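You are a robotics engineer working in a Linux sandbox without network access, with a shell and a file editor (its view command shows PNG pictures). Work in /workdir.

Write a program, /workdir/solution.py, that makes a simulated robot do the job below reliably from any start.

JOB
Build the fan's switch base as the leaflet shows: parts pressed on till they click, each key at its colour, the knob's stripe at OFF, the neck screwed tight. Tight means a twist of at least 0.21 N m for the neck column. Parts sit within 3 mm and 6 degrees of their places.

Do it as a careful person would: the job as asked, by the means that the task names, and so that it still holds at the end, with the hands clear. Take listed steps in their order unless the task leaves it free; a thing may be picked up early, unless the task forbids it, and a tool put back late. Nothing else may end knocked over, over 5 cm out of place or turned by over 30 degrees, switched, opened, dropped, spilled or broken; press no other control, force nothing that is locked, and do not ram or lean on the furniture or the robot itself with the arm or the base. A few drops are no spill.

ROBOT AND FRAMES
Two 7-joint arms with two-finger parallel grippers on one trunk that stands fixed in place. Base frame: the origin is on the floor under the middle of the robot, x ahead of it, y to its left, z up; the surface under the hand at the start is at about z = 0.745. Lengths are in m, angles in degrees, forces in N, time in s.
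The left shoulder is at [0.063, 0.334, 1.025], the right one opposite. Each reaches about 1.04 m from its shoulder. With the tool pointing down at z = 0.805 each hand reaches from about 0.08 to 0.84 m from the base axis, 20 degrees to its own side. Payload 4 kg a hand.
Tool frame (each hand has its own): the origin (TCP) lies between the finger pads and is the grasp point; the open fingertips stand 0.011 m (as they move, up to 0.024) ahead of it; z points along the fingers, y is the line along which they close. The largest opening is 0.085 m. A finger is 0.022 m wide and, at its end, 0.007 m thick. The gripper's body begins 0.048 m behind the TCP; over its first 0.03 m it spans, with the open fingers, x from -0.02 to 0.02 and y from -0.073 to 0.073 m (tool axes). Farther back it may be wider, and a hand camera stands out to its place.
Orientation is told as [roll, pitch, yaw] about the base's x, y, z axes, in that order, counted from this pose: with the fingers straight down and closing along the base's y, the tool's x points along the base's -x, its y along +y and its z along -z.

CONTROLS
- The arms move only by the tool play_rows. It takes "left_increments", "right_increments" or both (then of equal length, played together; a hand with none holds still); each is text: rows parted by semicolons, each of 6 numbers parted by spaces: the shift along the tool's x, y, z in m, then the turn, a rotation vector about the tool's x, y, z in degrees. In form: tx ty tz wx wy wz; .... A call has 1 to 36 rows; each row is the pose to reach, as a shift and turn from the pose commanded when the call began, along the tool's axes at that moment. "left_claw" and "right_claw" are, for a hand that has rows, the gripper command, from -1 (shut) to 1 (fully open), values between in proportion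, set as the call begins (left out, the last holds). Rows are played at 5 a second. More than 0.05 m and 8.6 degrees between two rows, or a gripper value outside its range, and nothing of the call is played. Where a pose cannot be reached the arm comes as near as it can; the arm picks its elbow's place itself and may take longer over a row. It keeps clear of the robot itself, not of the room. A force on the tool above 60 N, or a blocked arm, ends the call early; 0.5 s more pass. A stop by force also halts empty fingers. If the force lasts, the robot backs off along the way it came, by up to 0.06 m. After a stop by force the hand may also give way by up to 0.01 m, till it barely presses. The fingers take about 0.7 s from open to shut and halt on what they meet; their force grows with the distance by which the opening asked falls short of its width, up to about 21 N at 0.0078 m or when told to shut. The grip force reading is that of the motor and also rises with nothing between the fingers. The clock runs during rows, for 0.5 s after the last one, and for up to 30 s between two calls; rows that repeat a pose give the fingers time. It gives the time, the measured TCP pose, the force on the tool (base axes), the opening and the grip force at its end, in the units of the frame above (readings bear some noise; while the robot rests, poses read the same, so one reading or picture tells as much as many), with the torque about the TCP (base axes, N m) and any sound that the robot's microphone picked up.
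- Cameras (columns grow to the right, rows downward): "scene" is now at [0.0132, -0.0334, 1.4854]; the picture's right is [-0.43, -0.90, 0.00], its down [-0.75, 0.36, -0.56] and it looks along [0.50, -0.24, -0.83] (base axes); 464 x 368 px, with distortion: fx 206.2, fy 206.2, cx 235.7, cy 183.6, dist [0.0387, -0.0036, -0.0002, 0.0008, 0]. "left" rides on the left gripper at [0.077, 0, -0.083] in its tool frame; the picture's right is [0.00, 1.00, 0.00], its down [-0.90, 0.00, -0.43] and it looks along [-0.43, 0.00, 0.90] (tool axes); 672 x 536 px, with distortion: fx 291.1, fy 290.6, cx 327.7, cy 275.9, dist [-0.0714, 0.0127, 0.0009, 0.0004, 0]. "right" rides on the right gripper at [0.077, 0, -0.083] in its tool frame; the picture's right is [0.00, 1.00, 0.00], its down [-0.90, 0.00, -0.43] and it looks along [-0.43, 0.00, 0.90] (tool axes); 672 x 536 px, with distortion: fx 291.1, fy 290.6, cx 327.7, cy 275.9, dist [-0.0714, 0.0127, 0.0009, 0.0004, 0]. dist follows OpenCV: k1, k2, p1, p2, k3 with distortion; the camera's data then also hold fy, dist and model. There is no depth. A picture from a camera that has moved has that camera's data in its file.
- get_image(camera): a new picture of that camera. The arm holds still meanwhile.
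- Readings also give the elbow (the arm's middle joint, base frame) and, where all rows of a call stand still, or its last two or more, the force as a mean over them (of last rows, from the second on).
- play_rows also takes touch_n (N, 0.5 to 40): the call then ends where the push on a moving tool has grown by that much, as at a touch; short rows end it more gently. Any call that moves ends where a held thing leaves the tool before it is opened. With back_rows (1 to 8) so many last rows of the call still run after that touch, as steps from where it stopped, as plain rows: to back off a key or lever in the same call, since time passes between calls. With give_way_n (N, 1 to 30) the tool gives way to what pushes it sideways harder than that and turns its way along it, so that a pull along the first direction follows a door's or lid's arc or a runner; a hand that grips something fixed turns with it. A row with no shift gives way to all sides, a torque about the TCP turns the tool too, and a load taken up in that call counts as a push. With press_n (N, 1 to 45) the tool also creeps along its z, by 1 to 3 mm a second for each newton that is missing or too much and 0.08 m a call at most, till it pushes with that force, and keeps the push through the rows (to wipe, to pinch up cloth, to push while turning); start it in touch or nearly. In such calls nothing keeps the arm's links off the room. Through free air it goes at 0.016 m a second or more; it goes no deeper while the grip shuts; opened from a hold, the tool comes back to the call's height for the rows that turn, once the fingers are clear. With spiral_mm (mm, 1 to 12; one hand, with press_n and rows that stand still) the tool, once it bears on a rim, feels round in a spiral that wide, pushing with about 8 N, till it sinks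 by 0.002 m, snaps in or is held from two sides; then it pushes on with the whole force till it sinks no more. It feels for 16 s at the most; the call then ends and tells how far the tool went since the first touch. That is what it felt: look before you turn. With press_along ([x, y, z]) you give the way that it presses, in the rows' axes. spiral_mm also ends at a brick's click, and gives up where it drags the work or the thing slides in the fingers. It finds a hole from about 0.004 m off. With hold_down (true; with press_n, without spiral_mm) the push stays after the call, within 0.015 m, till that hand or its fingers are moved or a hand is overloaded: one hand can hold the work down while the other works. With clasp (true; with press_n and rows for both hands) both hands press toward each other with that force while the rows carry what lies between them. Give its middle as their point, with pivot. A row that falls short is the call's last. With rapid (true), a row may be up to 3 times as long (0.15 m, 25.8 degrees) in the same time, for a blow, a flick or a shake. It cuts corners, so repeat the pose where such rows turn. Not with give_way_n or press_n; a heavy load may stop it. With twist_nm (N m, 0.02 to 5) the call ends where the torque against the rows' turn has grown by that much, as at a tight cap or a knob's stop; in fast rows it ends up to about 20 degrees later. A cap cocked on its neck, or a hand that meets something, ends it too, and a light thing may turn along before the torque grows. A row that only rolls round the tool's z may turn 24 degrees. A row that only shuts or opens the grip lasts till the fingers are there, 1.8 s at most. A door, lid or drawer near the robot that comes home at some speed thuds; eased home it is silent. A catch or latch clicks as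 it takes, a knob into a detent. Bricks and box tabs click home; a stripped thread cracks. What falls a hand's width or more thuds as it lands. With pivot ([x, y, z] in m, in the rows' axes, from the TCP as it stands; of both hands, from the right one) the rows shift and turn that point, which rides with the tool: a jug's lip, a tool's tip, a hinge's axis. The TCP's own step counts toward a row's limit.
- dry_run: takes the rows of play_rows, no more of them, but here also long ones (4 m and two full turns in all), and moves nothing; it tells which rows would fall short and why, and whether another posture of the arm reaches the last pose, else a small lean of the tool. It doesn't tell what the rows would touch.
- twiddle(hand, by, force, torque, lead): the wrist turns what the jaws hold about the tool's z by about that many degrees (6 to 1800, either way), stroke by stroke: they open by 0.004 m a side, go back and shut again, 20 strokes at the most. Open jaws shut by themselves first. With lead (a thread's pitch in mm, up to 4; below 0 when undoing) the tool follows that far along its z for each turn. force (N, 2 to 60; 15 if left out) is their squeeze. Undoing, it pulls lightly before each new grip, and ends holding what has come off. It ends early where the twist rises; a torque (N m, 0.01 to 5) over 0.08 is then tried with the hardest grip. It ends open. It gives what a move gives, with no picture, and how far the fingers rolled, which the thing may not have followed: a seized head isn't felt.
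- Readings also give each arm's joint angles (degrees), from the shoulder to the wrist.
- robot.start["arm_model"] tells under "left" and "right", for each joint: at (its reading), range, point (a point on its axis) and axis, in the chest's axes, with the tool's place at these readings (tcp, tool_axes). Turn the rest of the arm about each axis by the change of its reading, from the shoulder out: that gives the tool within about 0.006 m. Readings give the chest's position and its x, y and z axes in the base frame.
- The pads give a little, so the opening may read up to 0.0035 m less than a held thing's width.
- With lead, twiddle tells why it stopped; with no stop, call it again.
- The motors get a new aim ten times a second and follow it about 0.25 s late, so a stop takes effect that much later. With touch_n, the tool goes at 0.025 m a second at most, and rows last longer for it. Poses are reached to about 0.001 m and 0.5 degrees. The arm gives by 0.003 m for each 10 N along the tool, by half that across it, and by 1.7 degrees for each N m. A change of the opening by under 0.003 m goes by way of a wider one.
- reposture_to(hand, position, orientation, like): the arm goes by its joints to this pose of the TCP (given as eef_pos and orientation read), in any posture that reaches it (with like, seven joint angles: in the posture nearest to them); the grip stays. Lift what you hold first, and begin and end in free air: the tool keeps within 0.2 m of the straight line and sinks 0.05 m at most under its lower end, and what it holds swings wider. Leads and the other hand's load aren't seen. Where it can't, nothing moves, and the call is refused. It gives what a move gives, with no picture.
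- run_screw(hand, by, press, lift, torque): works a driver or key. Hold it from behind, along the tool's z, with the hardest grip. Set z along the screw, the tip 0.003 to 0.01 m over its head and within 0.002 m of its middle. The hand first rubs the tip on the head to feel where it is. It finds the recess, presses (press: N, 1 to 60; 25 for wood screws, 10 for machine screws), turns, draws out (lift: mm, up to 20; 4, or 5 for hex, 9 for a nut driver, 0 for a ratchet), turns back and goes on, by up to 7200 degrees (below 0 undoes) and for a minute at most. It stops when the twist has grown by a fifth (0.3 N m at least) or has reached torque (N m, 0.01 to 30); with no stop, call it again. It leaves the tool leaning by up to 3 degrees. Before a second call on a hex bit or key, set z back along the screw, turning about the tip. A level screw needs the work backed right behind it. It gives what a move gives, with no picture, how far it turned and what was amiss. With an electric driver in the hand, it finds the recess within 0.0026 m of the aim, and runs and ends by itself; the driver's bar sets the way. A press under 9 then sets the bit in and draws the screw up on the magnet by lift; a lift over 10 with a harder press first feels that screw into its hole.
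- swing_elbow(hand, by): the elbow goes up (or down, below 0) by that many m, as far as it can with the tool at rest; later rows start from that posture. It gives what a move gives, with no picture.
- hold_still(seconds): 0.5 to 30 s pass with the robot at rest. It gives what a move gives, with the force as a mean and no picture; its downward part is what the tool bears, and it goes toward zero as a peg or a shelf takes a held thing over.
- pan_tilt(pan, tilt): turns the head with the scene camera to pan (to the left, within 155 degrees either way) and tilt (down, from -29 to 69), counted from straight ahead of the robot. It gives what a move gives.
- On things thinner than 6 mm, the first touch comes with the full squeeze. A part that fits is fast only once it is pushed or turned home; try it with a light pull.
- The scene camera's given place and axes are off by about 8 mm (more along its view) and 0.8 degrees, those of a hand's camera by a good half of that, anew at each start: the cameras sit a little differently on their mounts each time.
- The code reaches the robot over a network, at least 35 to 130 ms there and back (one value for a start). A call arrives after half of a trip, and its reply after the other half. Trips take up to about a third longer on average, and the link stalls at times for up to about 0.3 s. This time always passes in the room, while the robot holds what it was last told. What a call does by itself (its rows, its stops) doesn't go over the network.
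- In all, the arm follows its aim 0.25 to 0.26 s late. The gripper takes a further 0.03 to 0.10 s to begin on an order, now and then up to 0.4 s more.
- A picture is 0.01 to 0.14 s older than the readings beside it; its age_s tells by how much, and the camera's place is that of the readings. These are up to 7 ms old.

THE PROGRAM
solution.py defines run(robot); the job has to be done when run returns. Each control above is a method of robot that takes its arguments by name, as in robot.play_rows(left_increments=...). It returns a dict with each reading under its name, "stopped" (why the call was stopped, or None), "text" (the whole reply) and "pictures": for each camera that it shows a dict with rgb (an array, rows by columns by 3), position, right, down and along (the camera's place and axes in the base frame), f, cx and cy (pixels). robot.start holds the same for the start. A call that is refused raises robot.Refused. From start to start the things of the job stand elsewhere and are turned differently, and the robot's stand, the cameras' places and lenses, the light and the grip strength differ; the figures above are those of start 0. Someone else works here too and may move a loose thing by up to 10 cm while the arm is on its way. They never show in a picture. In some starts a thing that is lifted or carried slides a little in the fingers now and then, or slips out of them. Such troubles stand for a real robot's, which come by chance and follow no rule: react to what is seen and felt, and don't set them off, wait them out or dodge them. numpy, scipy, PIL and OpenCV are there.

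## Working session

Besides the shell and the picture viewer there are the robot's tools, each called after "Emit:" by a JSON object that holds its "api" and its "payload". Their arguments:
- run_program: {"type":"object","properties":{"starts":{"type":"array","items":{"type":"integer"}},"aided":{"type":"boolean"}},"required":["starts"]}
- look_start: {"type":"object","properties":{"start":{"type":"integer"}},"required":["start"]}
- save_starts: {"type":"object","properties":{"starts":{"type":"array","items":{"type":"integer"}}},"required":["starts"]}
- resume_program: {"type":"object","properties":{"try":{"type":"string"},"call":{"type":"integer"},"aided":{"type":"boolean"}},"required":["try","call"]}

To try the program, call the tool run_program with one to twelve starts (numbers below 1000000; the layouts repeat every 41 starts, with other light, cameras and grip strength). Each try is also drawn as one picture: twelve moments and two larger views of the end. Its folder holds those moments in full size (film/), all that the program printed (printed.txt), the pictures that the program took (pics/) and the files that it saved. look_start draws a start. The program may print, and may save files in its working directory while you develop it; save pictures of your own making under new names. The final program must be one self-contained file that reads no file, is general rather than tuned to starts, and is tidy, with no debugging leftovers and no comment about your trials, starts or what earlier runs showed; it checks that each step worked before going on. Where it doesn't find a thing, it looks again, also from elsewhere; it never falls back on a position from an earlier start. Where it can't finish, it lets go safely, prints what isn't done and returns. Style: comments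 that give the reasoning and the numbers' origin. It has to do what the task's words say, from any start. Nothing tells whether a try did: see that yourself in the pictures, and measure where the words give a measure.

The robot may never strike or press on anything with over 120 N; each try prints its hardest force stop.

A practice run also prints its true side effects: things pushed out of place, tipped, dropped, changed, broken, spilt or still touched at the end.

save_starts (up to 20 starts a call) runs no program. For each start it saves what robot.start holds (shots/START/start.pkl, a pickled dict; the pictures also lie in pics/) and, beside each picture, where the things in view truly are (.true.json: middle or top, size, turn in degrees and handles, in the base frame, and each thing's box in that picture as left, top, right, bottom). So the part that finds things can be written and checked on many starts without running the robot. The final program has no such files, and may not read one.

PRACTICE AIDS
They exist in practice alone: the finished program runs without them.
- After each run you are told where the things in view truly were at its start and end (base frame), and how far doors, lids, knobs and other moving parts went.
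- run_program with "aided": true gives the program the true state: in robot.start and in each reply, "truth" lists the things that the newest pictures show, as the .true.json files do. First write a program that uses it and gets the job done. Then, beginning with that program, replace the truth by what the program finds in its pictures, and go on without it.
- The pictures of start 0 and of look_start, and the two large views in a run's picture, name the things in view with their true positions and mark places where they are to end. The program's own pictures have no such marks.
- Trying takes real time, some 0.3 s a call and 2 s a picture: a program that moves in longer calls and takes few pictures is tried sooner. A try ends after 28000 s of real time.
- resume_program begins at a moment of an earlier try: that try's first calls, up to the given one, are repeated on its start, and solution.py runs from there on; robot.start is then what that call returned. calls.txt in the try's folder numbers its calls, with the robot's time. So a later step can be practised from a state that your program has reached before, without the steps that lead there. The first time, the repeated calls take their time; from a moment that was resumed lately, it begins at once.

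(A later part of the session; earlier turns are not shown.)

View /tmp/o.png

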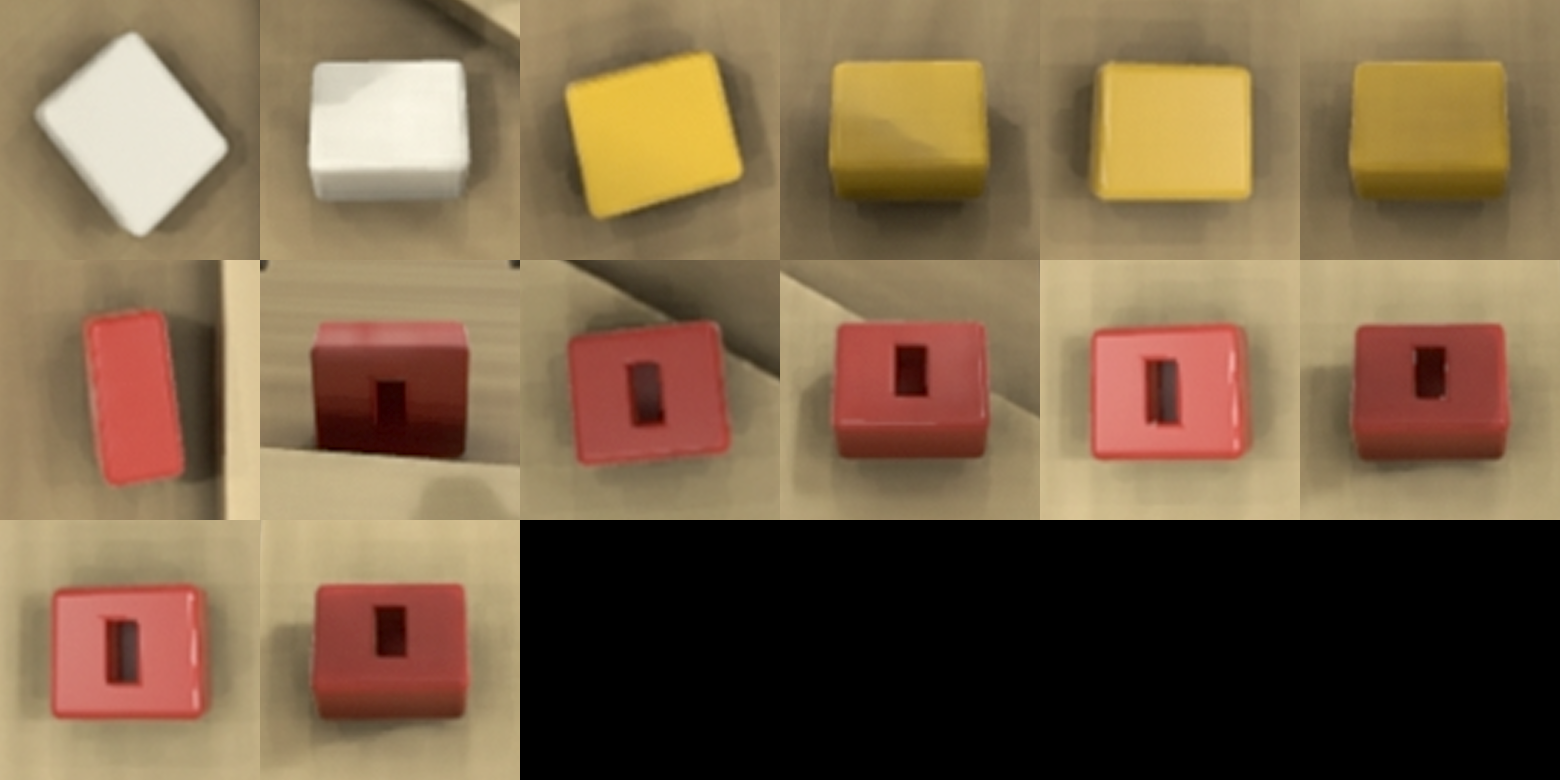

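```bash
cd /workdir; ls; wc -l src/*
```

```text
dev
pics
runs
shots
solution.py
src
start0
     9 src/00_head.py
   257 src/10_geometry.py
    92 src/20_models.py
   174 src/30_view.py
   296 src/40_scene.py
    54 src/45_parts.py
   270 src/50_hand.py
   250 src/60_plan.py
   463 src/70_job.py
  1865 total
```

```bash
cd /workdir; cat src/00_head* src/10_geometry* src/20_models* src/30_view*
```

```text
import copy
import functools
import itertools

import cv2
import numpy as np
from scipy.spatial import cKDTree
from scipy.spatial.transform import Rotation

# ----------------------------------------------------------------------------------------------
# Geometry. Poses are 4 x 4 matrices, lengths are metres unless a name or comment says mm.
# ----------------------------------------------------------------------------------------------
MM = 0.001
EX, EY, EZ = np.eye(3)
TOOL_DOWN = np.diag([-1.0, 1.0, -1.0])      # tool axes at the orientation [0, 0, 0]


def unit(v):
    return v / (np.linalg.norm(v, axis=-1, keepdims=True) + 1e-12)


def turn(axis, degrees):
    return cv2.Rodrigues(unit(np.asarray(axis, float)) * np.radians(degrees))[0]


def rotvec(R):
    return Rotation.from_matrix(R).as_rotvec()


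def angle(a, b):
    return np.degrees(np.arccos(np.clip(unit(a) @ unit(b), -1, 1)))


def pose(p=(0, 0, 0), R=None):
    T = np.eye(4)
    T[:3, 3] = p
    if R is not None:
        T[:3, :3] = R
    return T


def inv(T):
    return pose(-T[:3, :3].T @ T[:3, 3], T[:3, :3].T)


def apply(T, points):
    return np.asarray(points) @ T[:3, :3].T + T[:3, 3]


def shifted(T, by):
    return pose(T[:3, 3] + by, T[:3, :3])


def turned(T, R, about):
    """The pose T turned by R round the point `about` (both in T's parent frame)."""
    return pose(about + R @ (T[:3, 3] - about), R @ T[:3, :3])


def heading(v):
    return np.degrees(np.arctan2(v[1], v[0]))


def align(a, b):
    """The smallest turn that takes direction a to direction b."""
    axis = np.cross(a, b)
    if np.linalg.norm(axis) < 1e-9:
        axis = np.cross(a, EX if abs(unit(a)[0]) < 0.9 else EY)
    return turn(axis, angle(a, b))


class Solid:
    """A convex body between two level outlines (mm) with equally many corners."""

    def __init__(self, low, high, z0, z1, tint=None, rims="both"):
        n = len(low)
        self.low = np.c_[low, np.full(n, z0)] * MM
        self.high = np.c_[high, np.full(n, z1)] * MM
        self.corners = np.vstack([self.low, self.high])
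        self.sides = unit(np.cross(np.roll(self.low, -1, 0) - self.low, self.high - self.low))
        self.normals = np.vstack([self.sides, -EZ, EZ])
        self.offsets = np.r_[(self.sides * self.low).sum(1), -z0 * MM, z1 * MM]
        self.middle = self.corners.mean(0)
        self.radius = np.linalg.norm(self.corners - self.middle, axis=1).max()
        self.tint, self.rims = tint, rims

    def placed(self, T):
        """A copy, moved to an upright pose."""
        low, high = apply(T, self.low) / MM, apply(T, self.high) / MM
        return Solid(low[:, :2], high[:, :2], low[0, 2], high[0, 2], self.tint, self.rims)

    def edges(self):
        """(from, to, normal of one face, of the other, crisp). An edge that is not crisp, as on
        a round side, shows only where it is the outline."""
        n = len(self.low)
        for i in range(n):
            j, side, before = (i + 1) % n, self.sides[i], self.sides[i - 1]
            yield self.low[i], self.low[j], side, -EZ, self.rims in ("both", "low")
            yield self.high[i], self.high[j], side, EZ, self.rims in ("both", "high")
            yield self.low[i], self.high[i], side, before, self.rims == "both" and side @ before < 0.5

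    def faces(self):
        n = len(self.low)
        for i in range(n):
            yield np.array([self.low[i], self.low[(i + 1) % n], self.high[(i + 1) % n], self.high[i]]), self.sides[i]
        yield self.low, -EZ
        yield self.high, EZ

    def blocks(self, points, eye):
        """Which of the lines from these points to the eye pass through this body."""
        ray = eye - points
        t = np.clip(((self.middle - points) * ray).sum(1) / (ray * ray).sum(1), 0, 1)
        near = np.linalg.norm(points + t[:, None] * ray - self.middle, axis=1) < self.radius
        hit = np.zeros(len(points), bool)
        if near.any():
            room = self.offsets - 0.05 * MM - points[near] @ self.normals.T
            rate = ray[near] @ self.normals.T
            t = room / np.where(np.abs(rate) < 1e-12, 1e-12, rate)
            entry = np.where(rate <= -1e-12, t, 0).max(1)
            leave = np.where(rate > -1e-12, t, 1).min(1)
            hit[near] = entry < leave
        return hit

    def distance(self, points):
        """A lower bound of the points' distance from the body; below 0 inside."""
        return (points @ self.normals.T - self.offsets).max(1)


def rectangle(x0, x1, y0, y1, radius=0):
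    if not radius:
        return np.array([(x1, y1), (x0, y1), (x0, y0), (x1, y0)], float)
    centres = rectangle(x0 + radius, x1 - radius, y0 + radius, y1 - radius)
    arcs = np.radians(90 * np.arange(4)[:, None] + np.linspace(0, 90, 4))
    return (centres[:, None] + radius * np.stack([np.cos(arcs), np.sin(arcs)], -1)).reshape(-1, 2)


def circle(radius, x=0, y=0, n=24):
    a = 2 * np.pi * np.arange(n) / n
    return np.c_[x + radius * np.cos(a), y + radius * np.sin(a)]


def box(x0, x1, y0, y1, z0, z1, tint=None, radius=0, rims="both"):
    outline = rectangle(x0, x1, y0, y1, radius)
    return Solid(outline, outline, z0, z1, tint, rims)


def cone(r0, r1, z0, z1, tint=None, at=(0, 0), rims="both"):
    return Solid(circle(r0, *at), circle(r1, *at), z0, z1, tint, rims)


class Mark:
    """A printed patch or a hole's mouth (mm) on a level face that looks up (1) or down (-1)."""

    def __init__(self, outline, z, tint=None, facing=1):
        self.corners = np.c_[outline, np.full(len(outline), z)] * MM
        self.normal, self.tint = facing * EZ, tint

    def placed(self, T):
        corners = apply(T, self.corners) / MM
        return Mark(corners[:, :2], corners[0, 2], self.tint, self.normal[2])

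    def edges(self):
        for a, b in zip(self.corners, np.roll(self.corners, -1, 0)):
            yield a, b, self.normal, self.normal, True

    def faces(self):
        yield self.corners, self.normal

    def covers(self, points):
        side = np.cross(np.roll(self.corners, -1, 0) - self.corners, points[:, None] - self.corners)[..., 2]
        return (side > 0).all(1) & (np.abs(points[:, 2] - self.corners[0, 2]) < 0.1 * MM)


def spread(piece, spacing):
    """Points spread evenly over a solid's or mark's faces, one to a square of this side (m), and
    their normals. The golden-ratio sequences keep them from bunching."""
    fans = [(c[0], c[i], c[i + 1], normal) for c, normal in piece.faces() for i in range(1, len(c) - 1)]
    a, b, c, normals = np.array(fans).transpose(1, 0, 2)
    areas = np.cumsum(np.linalg.norm(np.cross(b - a, c - a), axis=1)) / 2
    k = np.arange(max(1, round(areas[-1] / spacing ** 2))) + 0.5
    i = np.searchsorted(areas, k / len(k) * areas[-1])
    u, v = np.sqrt(k * 0.7549 % 1)[:, None], (k * 0.5698 % 1)[:, None]
    return a[i] + u * ((1 - v) * (b - a)[i] + v * (c - a)[i]), normals[i]


def directions(count):
    """Directions spread evenly over the sphere, each a golden angle on from the last."""
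    k = np.arange(count) + 0.5
    z = 1 - 2 * k / count
    return np.c_[np.sqrt(1 - z * z) * np.cos(2.39996 * k), np.sqrt(1 - z * z) * np.sin(2.39996 * k), z]


SIGHTS = directions(300)


class Shape:
    """A thing's model: solids and marks, with sample points along all their edges."""

    def __init__(self, solids, marks=(), spacing=1.5):
        self.solids, self.marks = solids, list(marks)
        self.corners = np.vstack([s.corners for s in solids])
        self.rough = np.vstack([s.corners[::2 if len(s.low) > 16 else 1] for s in solids])
        self.lo, self.hi = self.corners.min(0), self.corners.max(0)
        self.middle = (self.lo + self.hi) / 2
        self.radius = np.linalg.norm(self.corners - self.middle, axis=1).max()
        rows = []
        for piece in solids + self.marks:
            for a, b, one, other, crisp in piece.edges():
                n = max(1, round(np.linalg.norm(b - a) / (spacing * MM)))
                points = a + (np.arange(n)[:, None] + 0.5) / n * (b - a)
                rows.append(np.c_[points, np.tile(np.r_[unit(b - a), one, other, crisp], (n, 1))])
        rows = np.vstack(rows)
        # Where another solid carries one of an edge's two faces on, there is no edge to see.
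        points, one, other = rows[:, :3], rows[:, 6:9], rows[:, 9:12]
        bend = (one * other).sum(1, keepdims=True)
        seam = np.zeros(len(rows), bool)
        for face, out in ((one, other), (other, one)):
            probe = points + 0.3 * MM * unit(out - bend * face)
            seam |= (self.distance(probe - 0.02 * MM * face) < 0) & (self.distance(probe + 0.1 * MM * face) > 0)
        rows = rows[~seam | (bend[:, 0] > 0.9)]
        self.points, self.tangents, self.one, self.other, crisp = np.split(rows, [3, 6, 9, 12], 1)
        self.crisp = crisp[:, 0] > 0

    def cloud(self):
        """Points on the surface, dense enough that no fingertip fits between them."""
        spacing = max(3.5 * MM, self.radius / 30)
        return np.vstack([self.points[::2]] + [spread(solid, spacing)[0] for solid in self.solids])

    def paint(self):
        """Some 200 points of the surface, their normals and tints, and each one's share of the look from each of
        the SIGHTS. Marks get more than their share, as they tell which way round the thing stands."""
        rows = []
        for piece in self.solids + self.marks:
            points, normals = spread(piece, self.radius / (6 if isinstance(piece, Solid) else 9))
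            keep = self.distance(points + 0.1 * MM * normals) > 0
            for mark in self.marks:
                keep &= (mark is piece) | ~mark.covers(points)
            if piece.tint:
                rows.append(np.c_[points, normals, np.full(len(points), list(TINTS).index(piece.tint))][keep])
        points, normals, tints = np.split(np.vstack(rows), [3, 6], 1)
        shares = np.array([np.maximum(normals @ s, 0) * ~self.blocks(points + 0.1 * MM * normals, s) for s in SIGHTS])
        return points, normals, tints[:, 0].astype(int), shares / shares.sum(1, keepdims=True)

    def visible(self, eye):
        """Indices of the edge samples that show from the eye, and which of them are outline."""
        sight = eye - self.points
        a, b = (sight * self.one).sum(1) > 0, (sight * self.other).sum(1) > 0
        index = np.flatnonzero(np.where(self.crisp, a | b, a ^ b))
        index = index[~self.blocks(self.points[index], eye)]
        return index, (a ^ b)[index]

    def joined(self, other, T):
        """This shape with another set into it at T."""
        return Shape(self.solids + [s.placed(T) for s in other.solids], self.marks + [m.placed(T) for m in other.marks], spacing=2.5)

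    def blocks(self, points, eye):
        hit = np.zeros(len(points), bool)
        for solid in self.solids:
            hit |= solid.blocks(points, eye)
        return hit

    def distance(self, points):
        return np.min([s.distance(points) for s in self.solids], 0)




# ----------------------------------------------------------------------------------------------
# The things of the job. Sizes (mm) are measured on the parts. Each part's frame has its origin in
# the middle of its underside and, once it is fitted, the foot's axes: x to the right, y to the back.
# ----------------------------------------------------------------------------------------------
TABLE = 0.745
BOARD_THICKNESS = 0.009
OPEN = 0.085

# Colours are told apart relative to the bench's wood, which takes out the camera's gain and cast.
# Ranges of three logarithmic measures: lightness, red over green, green over blue (see View.hues).
TINTS = {"wood": ((-0.6, 9), (-0.07, 0.08), (-0.07, 0.18)),
         "white": ((-0.6, 9), (-0.22, 0.05), (-0.4, -0.07)),
         "shade": ((-9, -0.3), (-0.12, 0.09), (-0.15, 0.2)),
         "dark": ((-9, -0.45), (-0.24, 0.02), (-0.42, -0.08)),
         "grey": ((-9, 9), (-0.25, 0.06), (-0.38, -0.05)),
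         "brown": ((-9, -0.4), (0.05, 0.33), (-0.25, 0.25)),
         "teal": ((-9, 9), (-9, -0.23), (-0.36, 0.01)),
         "green": ((-9, 9), (-9, -0.25), (0.01, 9)),
         "blue": ((-9, 9), (-9, -0.1), (-9, -0.38)),
         "red": ((-9, 9), (0.33, 9), (-9, 0.15)),
         "orange": ((-0.6, 9), (0.17, 9), (0.06, 9)),
         "yellow": ((-9, 9), (-0.12, 0.22), (0.28, 9))}


def nest(x, y, half_x, half_y, return_length):
    """Two U-shaped ribs on the foot's floor that take a part's ends."""
    ribs = []
    for s in (-1, 1):
        ribs.append(box(*sorted((x + s * half_x, x + s * (half_x + 2.5))), y - half_y - 2.5, y + half_y + 2.5, 10, 16, "teal"))
        for t in (-1, 1):
            ribs.append(box(*sorted((x + s * half_x, x + s * (half_x - return_length))),
                            *sorted((y + t * half_y, y + t * (half_y + 2.5))), 10, 16, "teal"))
    return ribs


def foot_shape():
    solids = [box(-82.2, 82.2, -72.2, 72.2, 0, 10, "teal")]
    for s in (-1, 1):       # a wall with a lip on top of it, on each of the four sides
        solids += [box(*sorted((s * 82.2, s * 85)), -69, 69, 0, 35.8, "teal"), box(*sorted((s * 85, s * 88.5)), -71, 71, 0, 29.5, "teal"),
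                   box(-79, 79, *sorted((s * 72.2, s * 75)), 0, 35.8, "teal"), box(-81, 81, *sorted((s * 75, s * 78.5)), 0, 29.5, "teal")]
    solids += nest(0, -2, 18.8, 7.3, 6.5) + nest(0, -42, 59, 11, 29) + nest(52, 20, 24.6, 20.7, 10)
    solids += [cone(3.3, 3.3, 10, 29, "teal", (-46, y)) for y in (4, 48)]
    return Shape(solids + [cone(9, 9, 10, 36, "teal", (0, 40)), cone(4.2, 4.2, 36, 62, "grey", (0, 40))], spacing=3)


KEY_PLACES = (-43.5, -14.5, 14.5, 43.5)
COLOUR_MARK_Y = -66.5
FOOT = foot_shape()
BOARD = Shape([box(-360, 360, -140, 140, 0, 9, "wood")], spacing=8)
WEIGHT = Shape([box(-17.9, 17.9, -34.9, 34.9, 0, 21.7, "dark")], [Mark(circle(4.4, 0, y, 12), 21.7) for y in (-22, 22)])
CAPACITOR = Shape([box(-18, 18, -6.5, 6.5, 0, 18.7, "dark")] + [box(x - 2, x + 2, -0.5, 0.5, 18.7, 24) for x in (-13, 13)])
BLOCK = Shape([box(-58, 58, -10, 10, 0, 18, "brown")] + [box(x - 7, x + 7, -7.5, 1.5, 18, 34, "grey") for x in KEY_PLACES]
              + [box(x - 4.8, x + 4.8, -5.3, -0.7, 34, 41, "grey") for x in KEY_PLACES])
TIMER = Shape([box(-24, 24, -20, 20, 0, 21, "white"), cone(4.4, 4.4, 21, 30, "grey", (4, 0)), cone(3, 3, 30, 40.5, "grey", (4, 0))],
              [Mark(rectangle(-22, -9.5, -17.6, 17.6), 21, "orange")])
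PANEL = Shape([box(-88.4, 88.4, -78.3, 78.3, 0, 8.8, "white", radius=8), cone(19, 19, 8.8, 21, "white", (0, 40)),
               cone(3.8, 3.8, 8.8, 15, "dark", (-52, 20))],
              [Mark(rectangle(-52.7, 52.7, -51, -39), 8.8, "dark"), Mark(circle(5.8, 56, 20, 16), 8.8), Mark(circle(5.9, 0, 40, 16), 21)]
              + [Mark(rectangle(x - 11.6, x + 11.6, COLOUR_MARK_Y - 4.1, COLOUR_MARK_Y + 4.1), 8.8) for x in KEY_PLACES], spacing=3)
NECK = Shape([cone(16, 16, 0, 12, "teal", rims=None), cone(15, 13.1, 12, 68, "teal", rims=None),
              cone(13.1, 9, 68, 72, "teal", rims=None), cone(6.7, 6.7, 72, 84, "grey")])
KNOB = Shape([cone(16, 16, 0, 8, "dark", rims=None), cone(15.7, 15.2, 8, 16.5, "dark", rims=None)],
             [Mark(rectangle(-1.35, 1.35, 1.8, 14.3), 16.5, "white")])
LENS = Shape([cone(8, 8, 0, 11, "orange", rims=None), cone(8, 6.5, 11, 13.6, "orange", rims=None),
              cone(6.5, 3, 13.6, 15, "orange", rims=None)])
KEYS = {colour: Shape([box(-11.3, 11.3, -13.8, 13.8, 0, 12.5, colour, radius=1.5, rims=None),
                       Solid(rectangle(-11.3, 11.3, -13.8, 13.8, 1.5), rectangle(-10.2, 10.2, -12.7, 12.7, 0.5), 12.5, 14, colour, None)])
        for colour in ("red", "white", "yellow", "blue")}
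LEAFLET = Shape([Solid(rectangle(-210, 210, -3, 4), rectangle(-210, 210, 127, 134), 0, 265, "white"),   # the sheet leans on its stand
                 box(-210, 210, 4, 190, 0, 3, "white")], spacing=6)
FOOT_HULL = Shape([box(-88.5, 88.5, -78.5, 78.5, 0, 29.5, "teal", radius=8), box(-85, 85, -75, 75, 29.5, 35.8, "teal", radius=5)], spacing=4)


def fingertip(opening):
    """How far the fingertips stand ahead of the TCP: each finger swings on a link 57 mm long."""
    return np.sqrt(0.05715 ** 2 - (opening / 2 - 0.0049) ** 2) - 0.032


@functools.lru_cache(maxsize=None)
def gripper(opening_mm):
    """The hand in tool axes as (fingers, links, body): lists of solids. Only the side with y > 0 is
    modelled in full; points are mirrored onto it."""
    t, h = fingertip(opening_mm * MM) / MM, opening_mm / 2
    knuckle = max(h + 32, 64 + h / 5)
    fingers = [box(-11, 11, h, h + 7, t - 39, t),
               Solid(rectangle(-8, 8, h + 4, h + 30), rectangle(-8, 8, h + 4, h + 12.2), t - 47, t - 7)]
    links = [Solid(rectangle(-20, 20, 0, h + 14), rectangle(-20, 20, max(h - 4, 0), h + 14), t - 60, t - 38.5),
             Solid(rectangle(-14, 14, 0, knuckle), rectangle(-14, 14, h, h + 32), t - 80, t - 47), box(-20, 20, 0, knuckle, -100, t - 80)]
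    body = [box(-20, 20, 0, 42, -78, -48), box(-45, 45, 0, 45, -330, -78), box(-57, 101, 0, 24, -120, -81), box(-45, 87, 0, 46, -165, -120)]
    return fingers, links, body
# ----------------------------------------------------------------------------------------------
# Pictures, and fitting models to their edges
# ----------------------------------------------------------------------------------------------
BORDER = 24         # px added round a picture, since taking out the lens's barrel widens it
MOUNT_DOUBT = (5, 5, 8, 0.6, 0.6, 0.6)      # mm and degrees by which a hand camera may sit off its told place


class View:
    """One picture, redrawn as a pinhole camera would have taken it."""

    def __init__(self, picture, hand):
        self.hand = hand
        self.f, self.centre = picture["f"], np.array([picture["cx"], picture["cy"]]) + BORDER
        height, width = picture["rgb"].shape[:2]
        lens = np.array([[picture["f"], 0, picture["cx"]], [0, picture.get("fy", self.f), picture["cy"]], [0, 0, 1]])
        plain = np.array([[self.f, 0, self.centre[0]], [0, self.f, self.centre[1]], [0, 0, 1]])
        u, v = cv2.initUndistortRectifyMap(lens, np.array(picture.get("dist", [0] * 5), float), None, plain,
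                                           (width + 2 * BORDER, height + 2 * BORDER), cv2.CV_32FC1)
        self.rgb = cv2.remap(np.ascontiguousarray(picture["rgb"]), u, v, cv2.INTER_CUBIC, borderMode=cv2.BORDER_REPLICATE)
        self.framed = (u > 2) & (v > 2) & (u < width - 3) & (v < height - 3)
        self.framed[[0, -1]] = self.framed[:, [0, -1]] = False
        self.free = self.past_fingers = self.framed     # where neither the hand nor its load is in the way; where the hand is not
        self.tints = {}
        axes = np.c_[picture["right"], picture["down"], picture["along"]]
        self.told = pose(picture["position"], Rotation.from_matrix(axes).as_matrix())

    def tone(self):
        """Colours on a root scale, on which steps in dark and in light places weigh alike."""
        return cv2.GaussianBlur(np.sqrt(self.rgb.astype(np.float32) + 4) * 16, (0, 0), 0.7)

    @property
    def hues(self):
        """Lightness and two colour ratios, relative to the wood. Upright faces are darker and, lit
        from the bench, yellower than level ones; the last term takes that out of the lightness."""
        logs = np.log(cv2.GaussianBlur(self.rgb.astype(np.float32), (0, 0), 0.6) + 10) - np.log(self.hand.wood + 10, dtype=np.float32)
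        red, green, blue = cv2.split(logs)
        return (red + green + blue) / 3 + 1.7 * (green - blue), red - green, green - blue

    def tint(self, name):
        """How well each pixel has this tint, 0 to 255."""
        if not self.tints:
            hues = self.hues
            for key, ranges in TINTS.items():
                depth = [np.minimum(h - lo, hi - h) / soft for h, (lo, hi), soft in zip(hues, ranges, (0.3, 0.08, 0.08))]
                self.tints[key] = (255 * np.clip(0.5 + functools.reduce(np.minimum, depth), 0, 1)).astype(np.uint8)
        return self.tints[name]

    @property
    def pose(self):
        return self.told @ self.hand.mount_error

    def outline(self, corners, pad, into, value=1):
        """Paint the hull of these points, `pad` px wider, into a mask. What lies behind the camera
        is cut off along the lines between the points."""
        q = apply(inv(self.pose), corners)
        front, behind = q[q[:, 2] > 0.01], q[q[:, 2] <= 0.01]
        if len(front):
            cuts = front[:, None] + (behind - front[:, None]) * ((0.01 - front[:, None, 2:]) / (behind[:, 2:] - front[:, None, 2:]))
            q = np.vstack([front, cuts.reshape(-1, 3)])
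            hull = cv2.convexHull(np.round(self.centre + self.f * q[:, :2] / q[:, 2:]).astype(np.int32))
            cv2.fillPoly(into, [hull], value)
            cv2.polylines(into, [hull], True, value, 2 * pad + 1)

    def leave_out(self, point_sets, pad):
        mask = np.zeros(self.free.shape, np.uint8)
        for corners in point_sets:
            self.outline(corners, pad, mask)
        self.free = self.free & (mask == 0)

    def with_load(self):
        """The same picture for a look at what the hand holds."""
        view = copy.copy(self)
        view.free = self.past_fingers
        return view

    def project(self, points):
        q = apply(inv(self.pose), points)
        return self.centre + self.f * q[..., :2] / np.maximum(q[..., 2:], 0.005)

    def rays(self, pixels):
        q = (np.asarray(pixels, float) - self.centre) / self.f
        return np.concatenate([q, np.ones_like(q[..., :1])], -1) @ self.pose[:3, :3].T

    def on_level(self, pixels, z):
        ray, eye = self.rays(pixels), self.pose[:3, 3]
        return eye + ray * ((z - eye[2]) / np.minimum(ray[..., 2:], -1e-3))

    def shows(self, pixels):
        return look_up(self.free, pixels)


def look_up(image, pixels):
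    """The nearest pixels' values; beyond the image those of its border."""
    u = np.clip(pixels[..., 0] + 0.5, 0, image.shape[1] - 1).astype(int)
    return image[np.clip(pixels[..., 1] + 0.5, 0, image.shape[0] - 1).astype(int), u]


def sample(image, pixels):
    pixels = pixels.astype(np.float32)
    return cv2.remap(image, pixels[..., 0], pixels[..., 1], cv2.INTER_LINEAR, borderMode=cv2.BORDER_REPLICATE)


def colour_step(view, pairs):
    """How much the colour differs between two tables of points."""
    one, other = (sample(view.tone, view.project(points)) for points in pairs)
    return np.linalg.norm(one - other, axis=2)


def match_edges(view, shape, T, reach, others=(), tint=None):
    """For each edge sample of the model that shows, look `reach` px across the edge for the best
    colour step. Gives the samples' indices and places, the rate at which a sample moves across
    its edge (px for each m), the step's distance (px) and its strength (0 to 1). With a `tint`
    only the model's outline is matched, to where that tint ends: coarser, but it cannot be led
    astray by a neighbouring edge."""
    camera = view.pose
    index, outline = shape.visible(apply(inv(T), camera[:3, 3]))
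    index = index[outline] if tint else index
    points = apply(T, shape.points[index])
    keep = view.shows(view.project(points))
    for other, at in others:
        keep &= ~other.blocks(apply(inv(at), points), apply(inv(at), camera[:3, 3]))
    index, points = index[keep], points[keep]
    if not len(index):
        return index, points, points, np.zeros(0), np.zeros(0)
    q, pixel = apply(inv(camera), points), view.project(points)
    along = unit(view.project(points + 0.1 * MM * shape.tangents[index] @ T[:3, :3].T) - pixel)
    across = np.c_[-along[:, 1], along[:, 0]]
    steps = np.arange(-np.ceil(reach) - 1.5, np.ceil(reach) + 1.6, 0.5)
    line = pixel[:, None] + steps[:, None] * across[:, None]
    image = view.tint(tint) if tint else view.tone
    colours = np.mean([np.atleast_3d(sample(image, line + k * along[:, None])) for k in (-1.2, 0, 1.2)], 0) * (0.15 if tint else 1)
    slope = np.linalg.norm(colours[:, 2:] - colours[:, :-2], axis=2)
    left, mid, right, steps = slope[:, :-2], slope[:, 1:-1], slope[:, 2:], steps[2:-2]
    strength = mid ** 2 / (mid ** 2 + 6.0 ** 2)             # grain alone makes steps of about 2
    merit = np.sqrt(mid) * strength * np.exp(-(steps / reach) ** 2) * (mid >= left) * (mid > right)
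    at = np.arange(len(index)), merit.argmax(1)
    offset = steps[at[1]] + 0.25 * np.clip((left - right)[at] / np.minimum((left - 2 * mid + right)[at], -1e-6), -1, 1)
    rate = np.c_[across, -(across * q[:, :2]).sum(1) / q[:, 2]] * (view.f / q[:, 2:])
    return index, points, rate @ camera[:3, :3].T, offset, strength[at] * (merit[at] > 0)


def nudged(T, step, about):
    return shifted(turned(T, cv2.Rodrigues(step[3:6])[0], about), step[:3])




def fit(shape, T, views, reaches, doubt, others=(), axes=np.eye(3), tint=None, calibrate=None):
    """Move a model till its edges lie on the pictures' edges, looking less far (`reaches`, px) in
    each round. `doubt` is how far (3 x mm, 3 x degrees, along `axes`) the first guess may be off.
    Given a hand to `calibrate`, the seat of its camera is fitted as well. Gives the pose and the
    share of the edge samples that found an edge."""
    first, frame = T, np.kron(np.eye(2), axes)
    scale = np.r_[[MM] * 3, [np.radians(1)] * 3]
    prior = 1 / (np.r_[np.maximum(doubt, 1e-3), MOUNT_DOUBT if calibrate else [1e-3] * 6] * np.tile(scale, 2)) ** 2
    for reach in reaches:
        middle, mount = apply(T, shape.middle), calibrate.mount_error if calibrate else np.eye(4)
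        gone = np.r_[frame.T @ np.r_[middle - apply(first, shape.middle), rotvec(T[:3, :3] @ first[:3, :3].T)],
                     mount[:3, 3], rotvec(mount[:3, :3])]
        A, b, found = np.diag(prior), -prior * gone, [np.zeros(0)]
        for view in views:
            _, points, rate, offset, strength = match_edges(view, shape, T, reach, others, tint)
            own_rate, own_points = rate @ view.pose[:3, :3], apply(inv(view.pose), points)
            J = np.c_[np.c_[rate, np.cross(points - middle, rate)] @ frame, -own_rate, -np.cross(own_points, own_rate)]
            weight = strength / (1 + (offset / (0.25 * reach + 0.1)) ** 2)
            A, b = A + J.T @ (J * weight[:, None]), b + J.T @ (weight * offset)
            found.append(strength / (1 + offset ** 4))
        step = 1.2 * np.linalg.solve(A, b)          # reweighting makes a plain step fall short
        T = nudged(T, frame @ step[:6], middle)
        if calibrate:
            calibrate.mount_error = mount @ nudged(np.eye(4), step[6:], np.zeros(3))
    found = np.concatenate(found)
    return T, found.sum() / max(len(found), 20)
```

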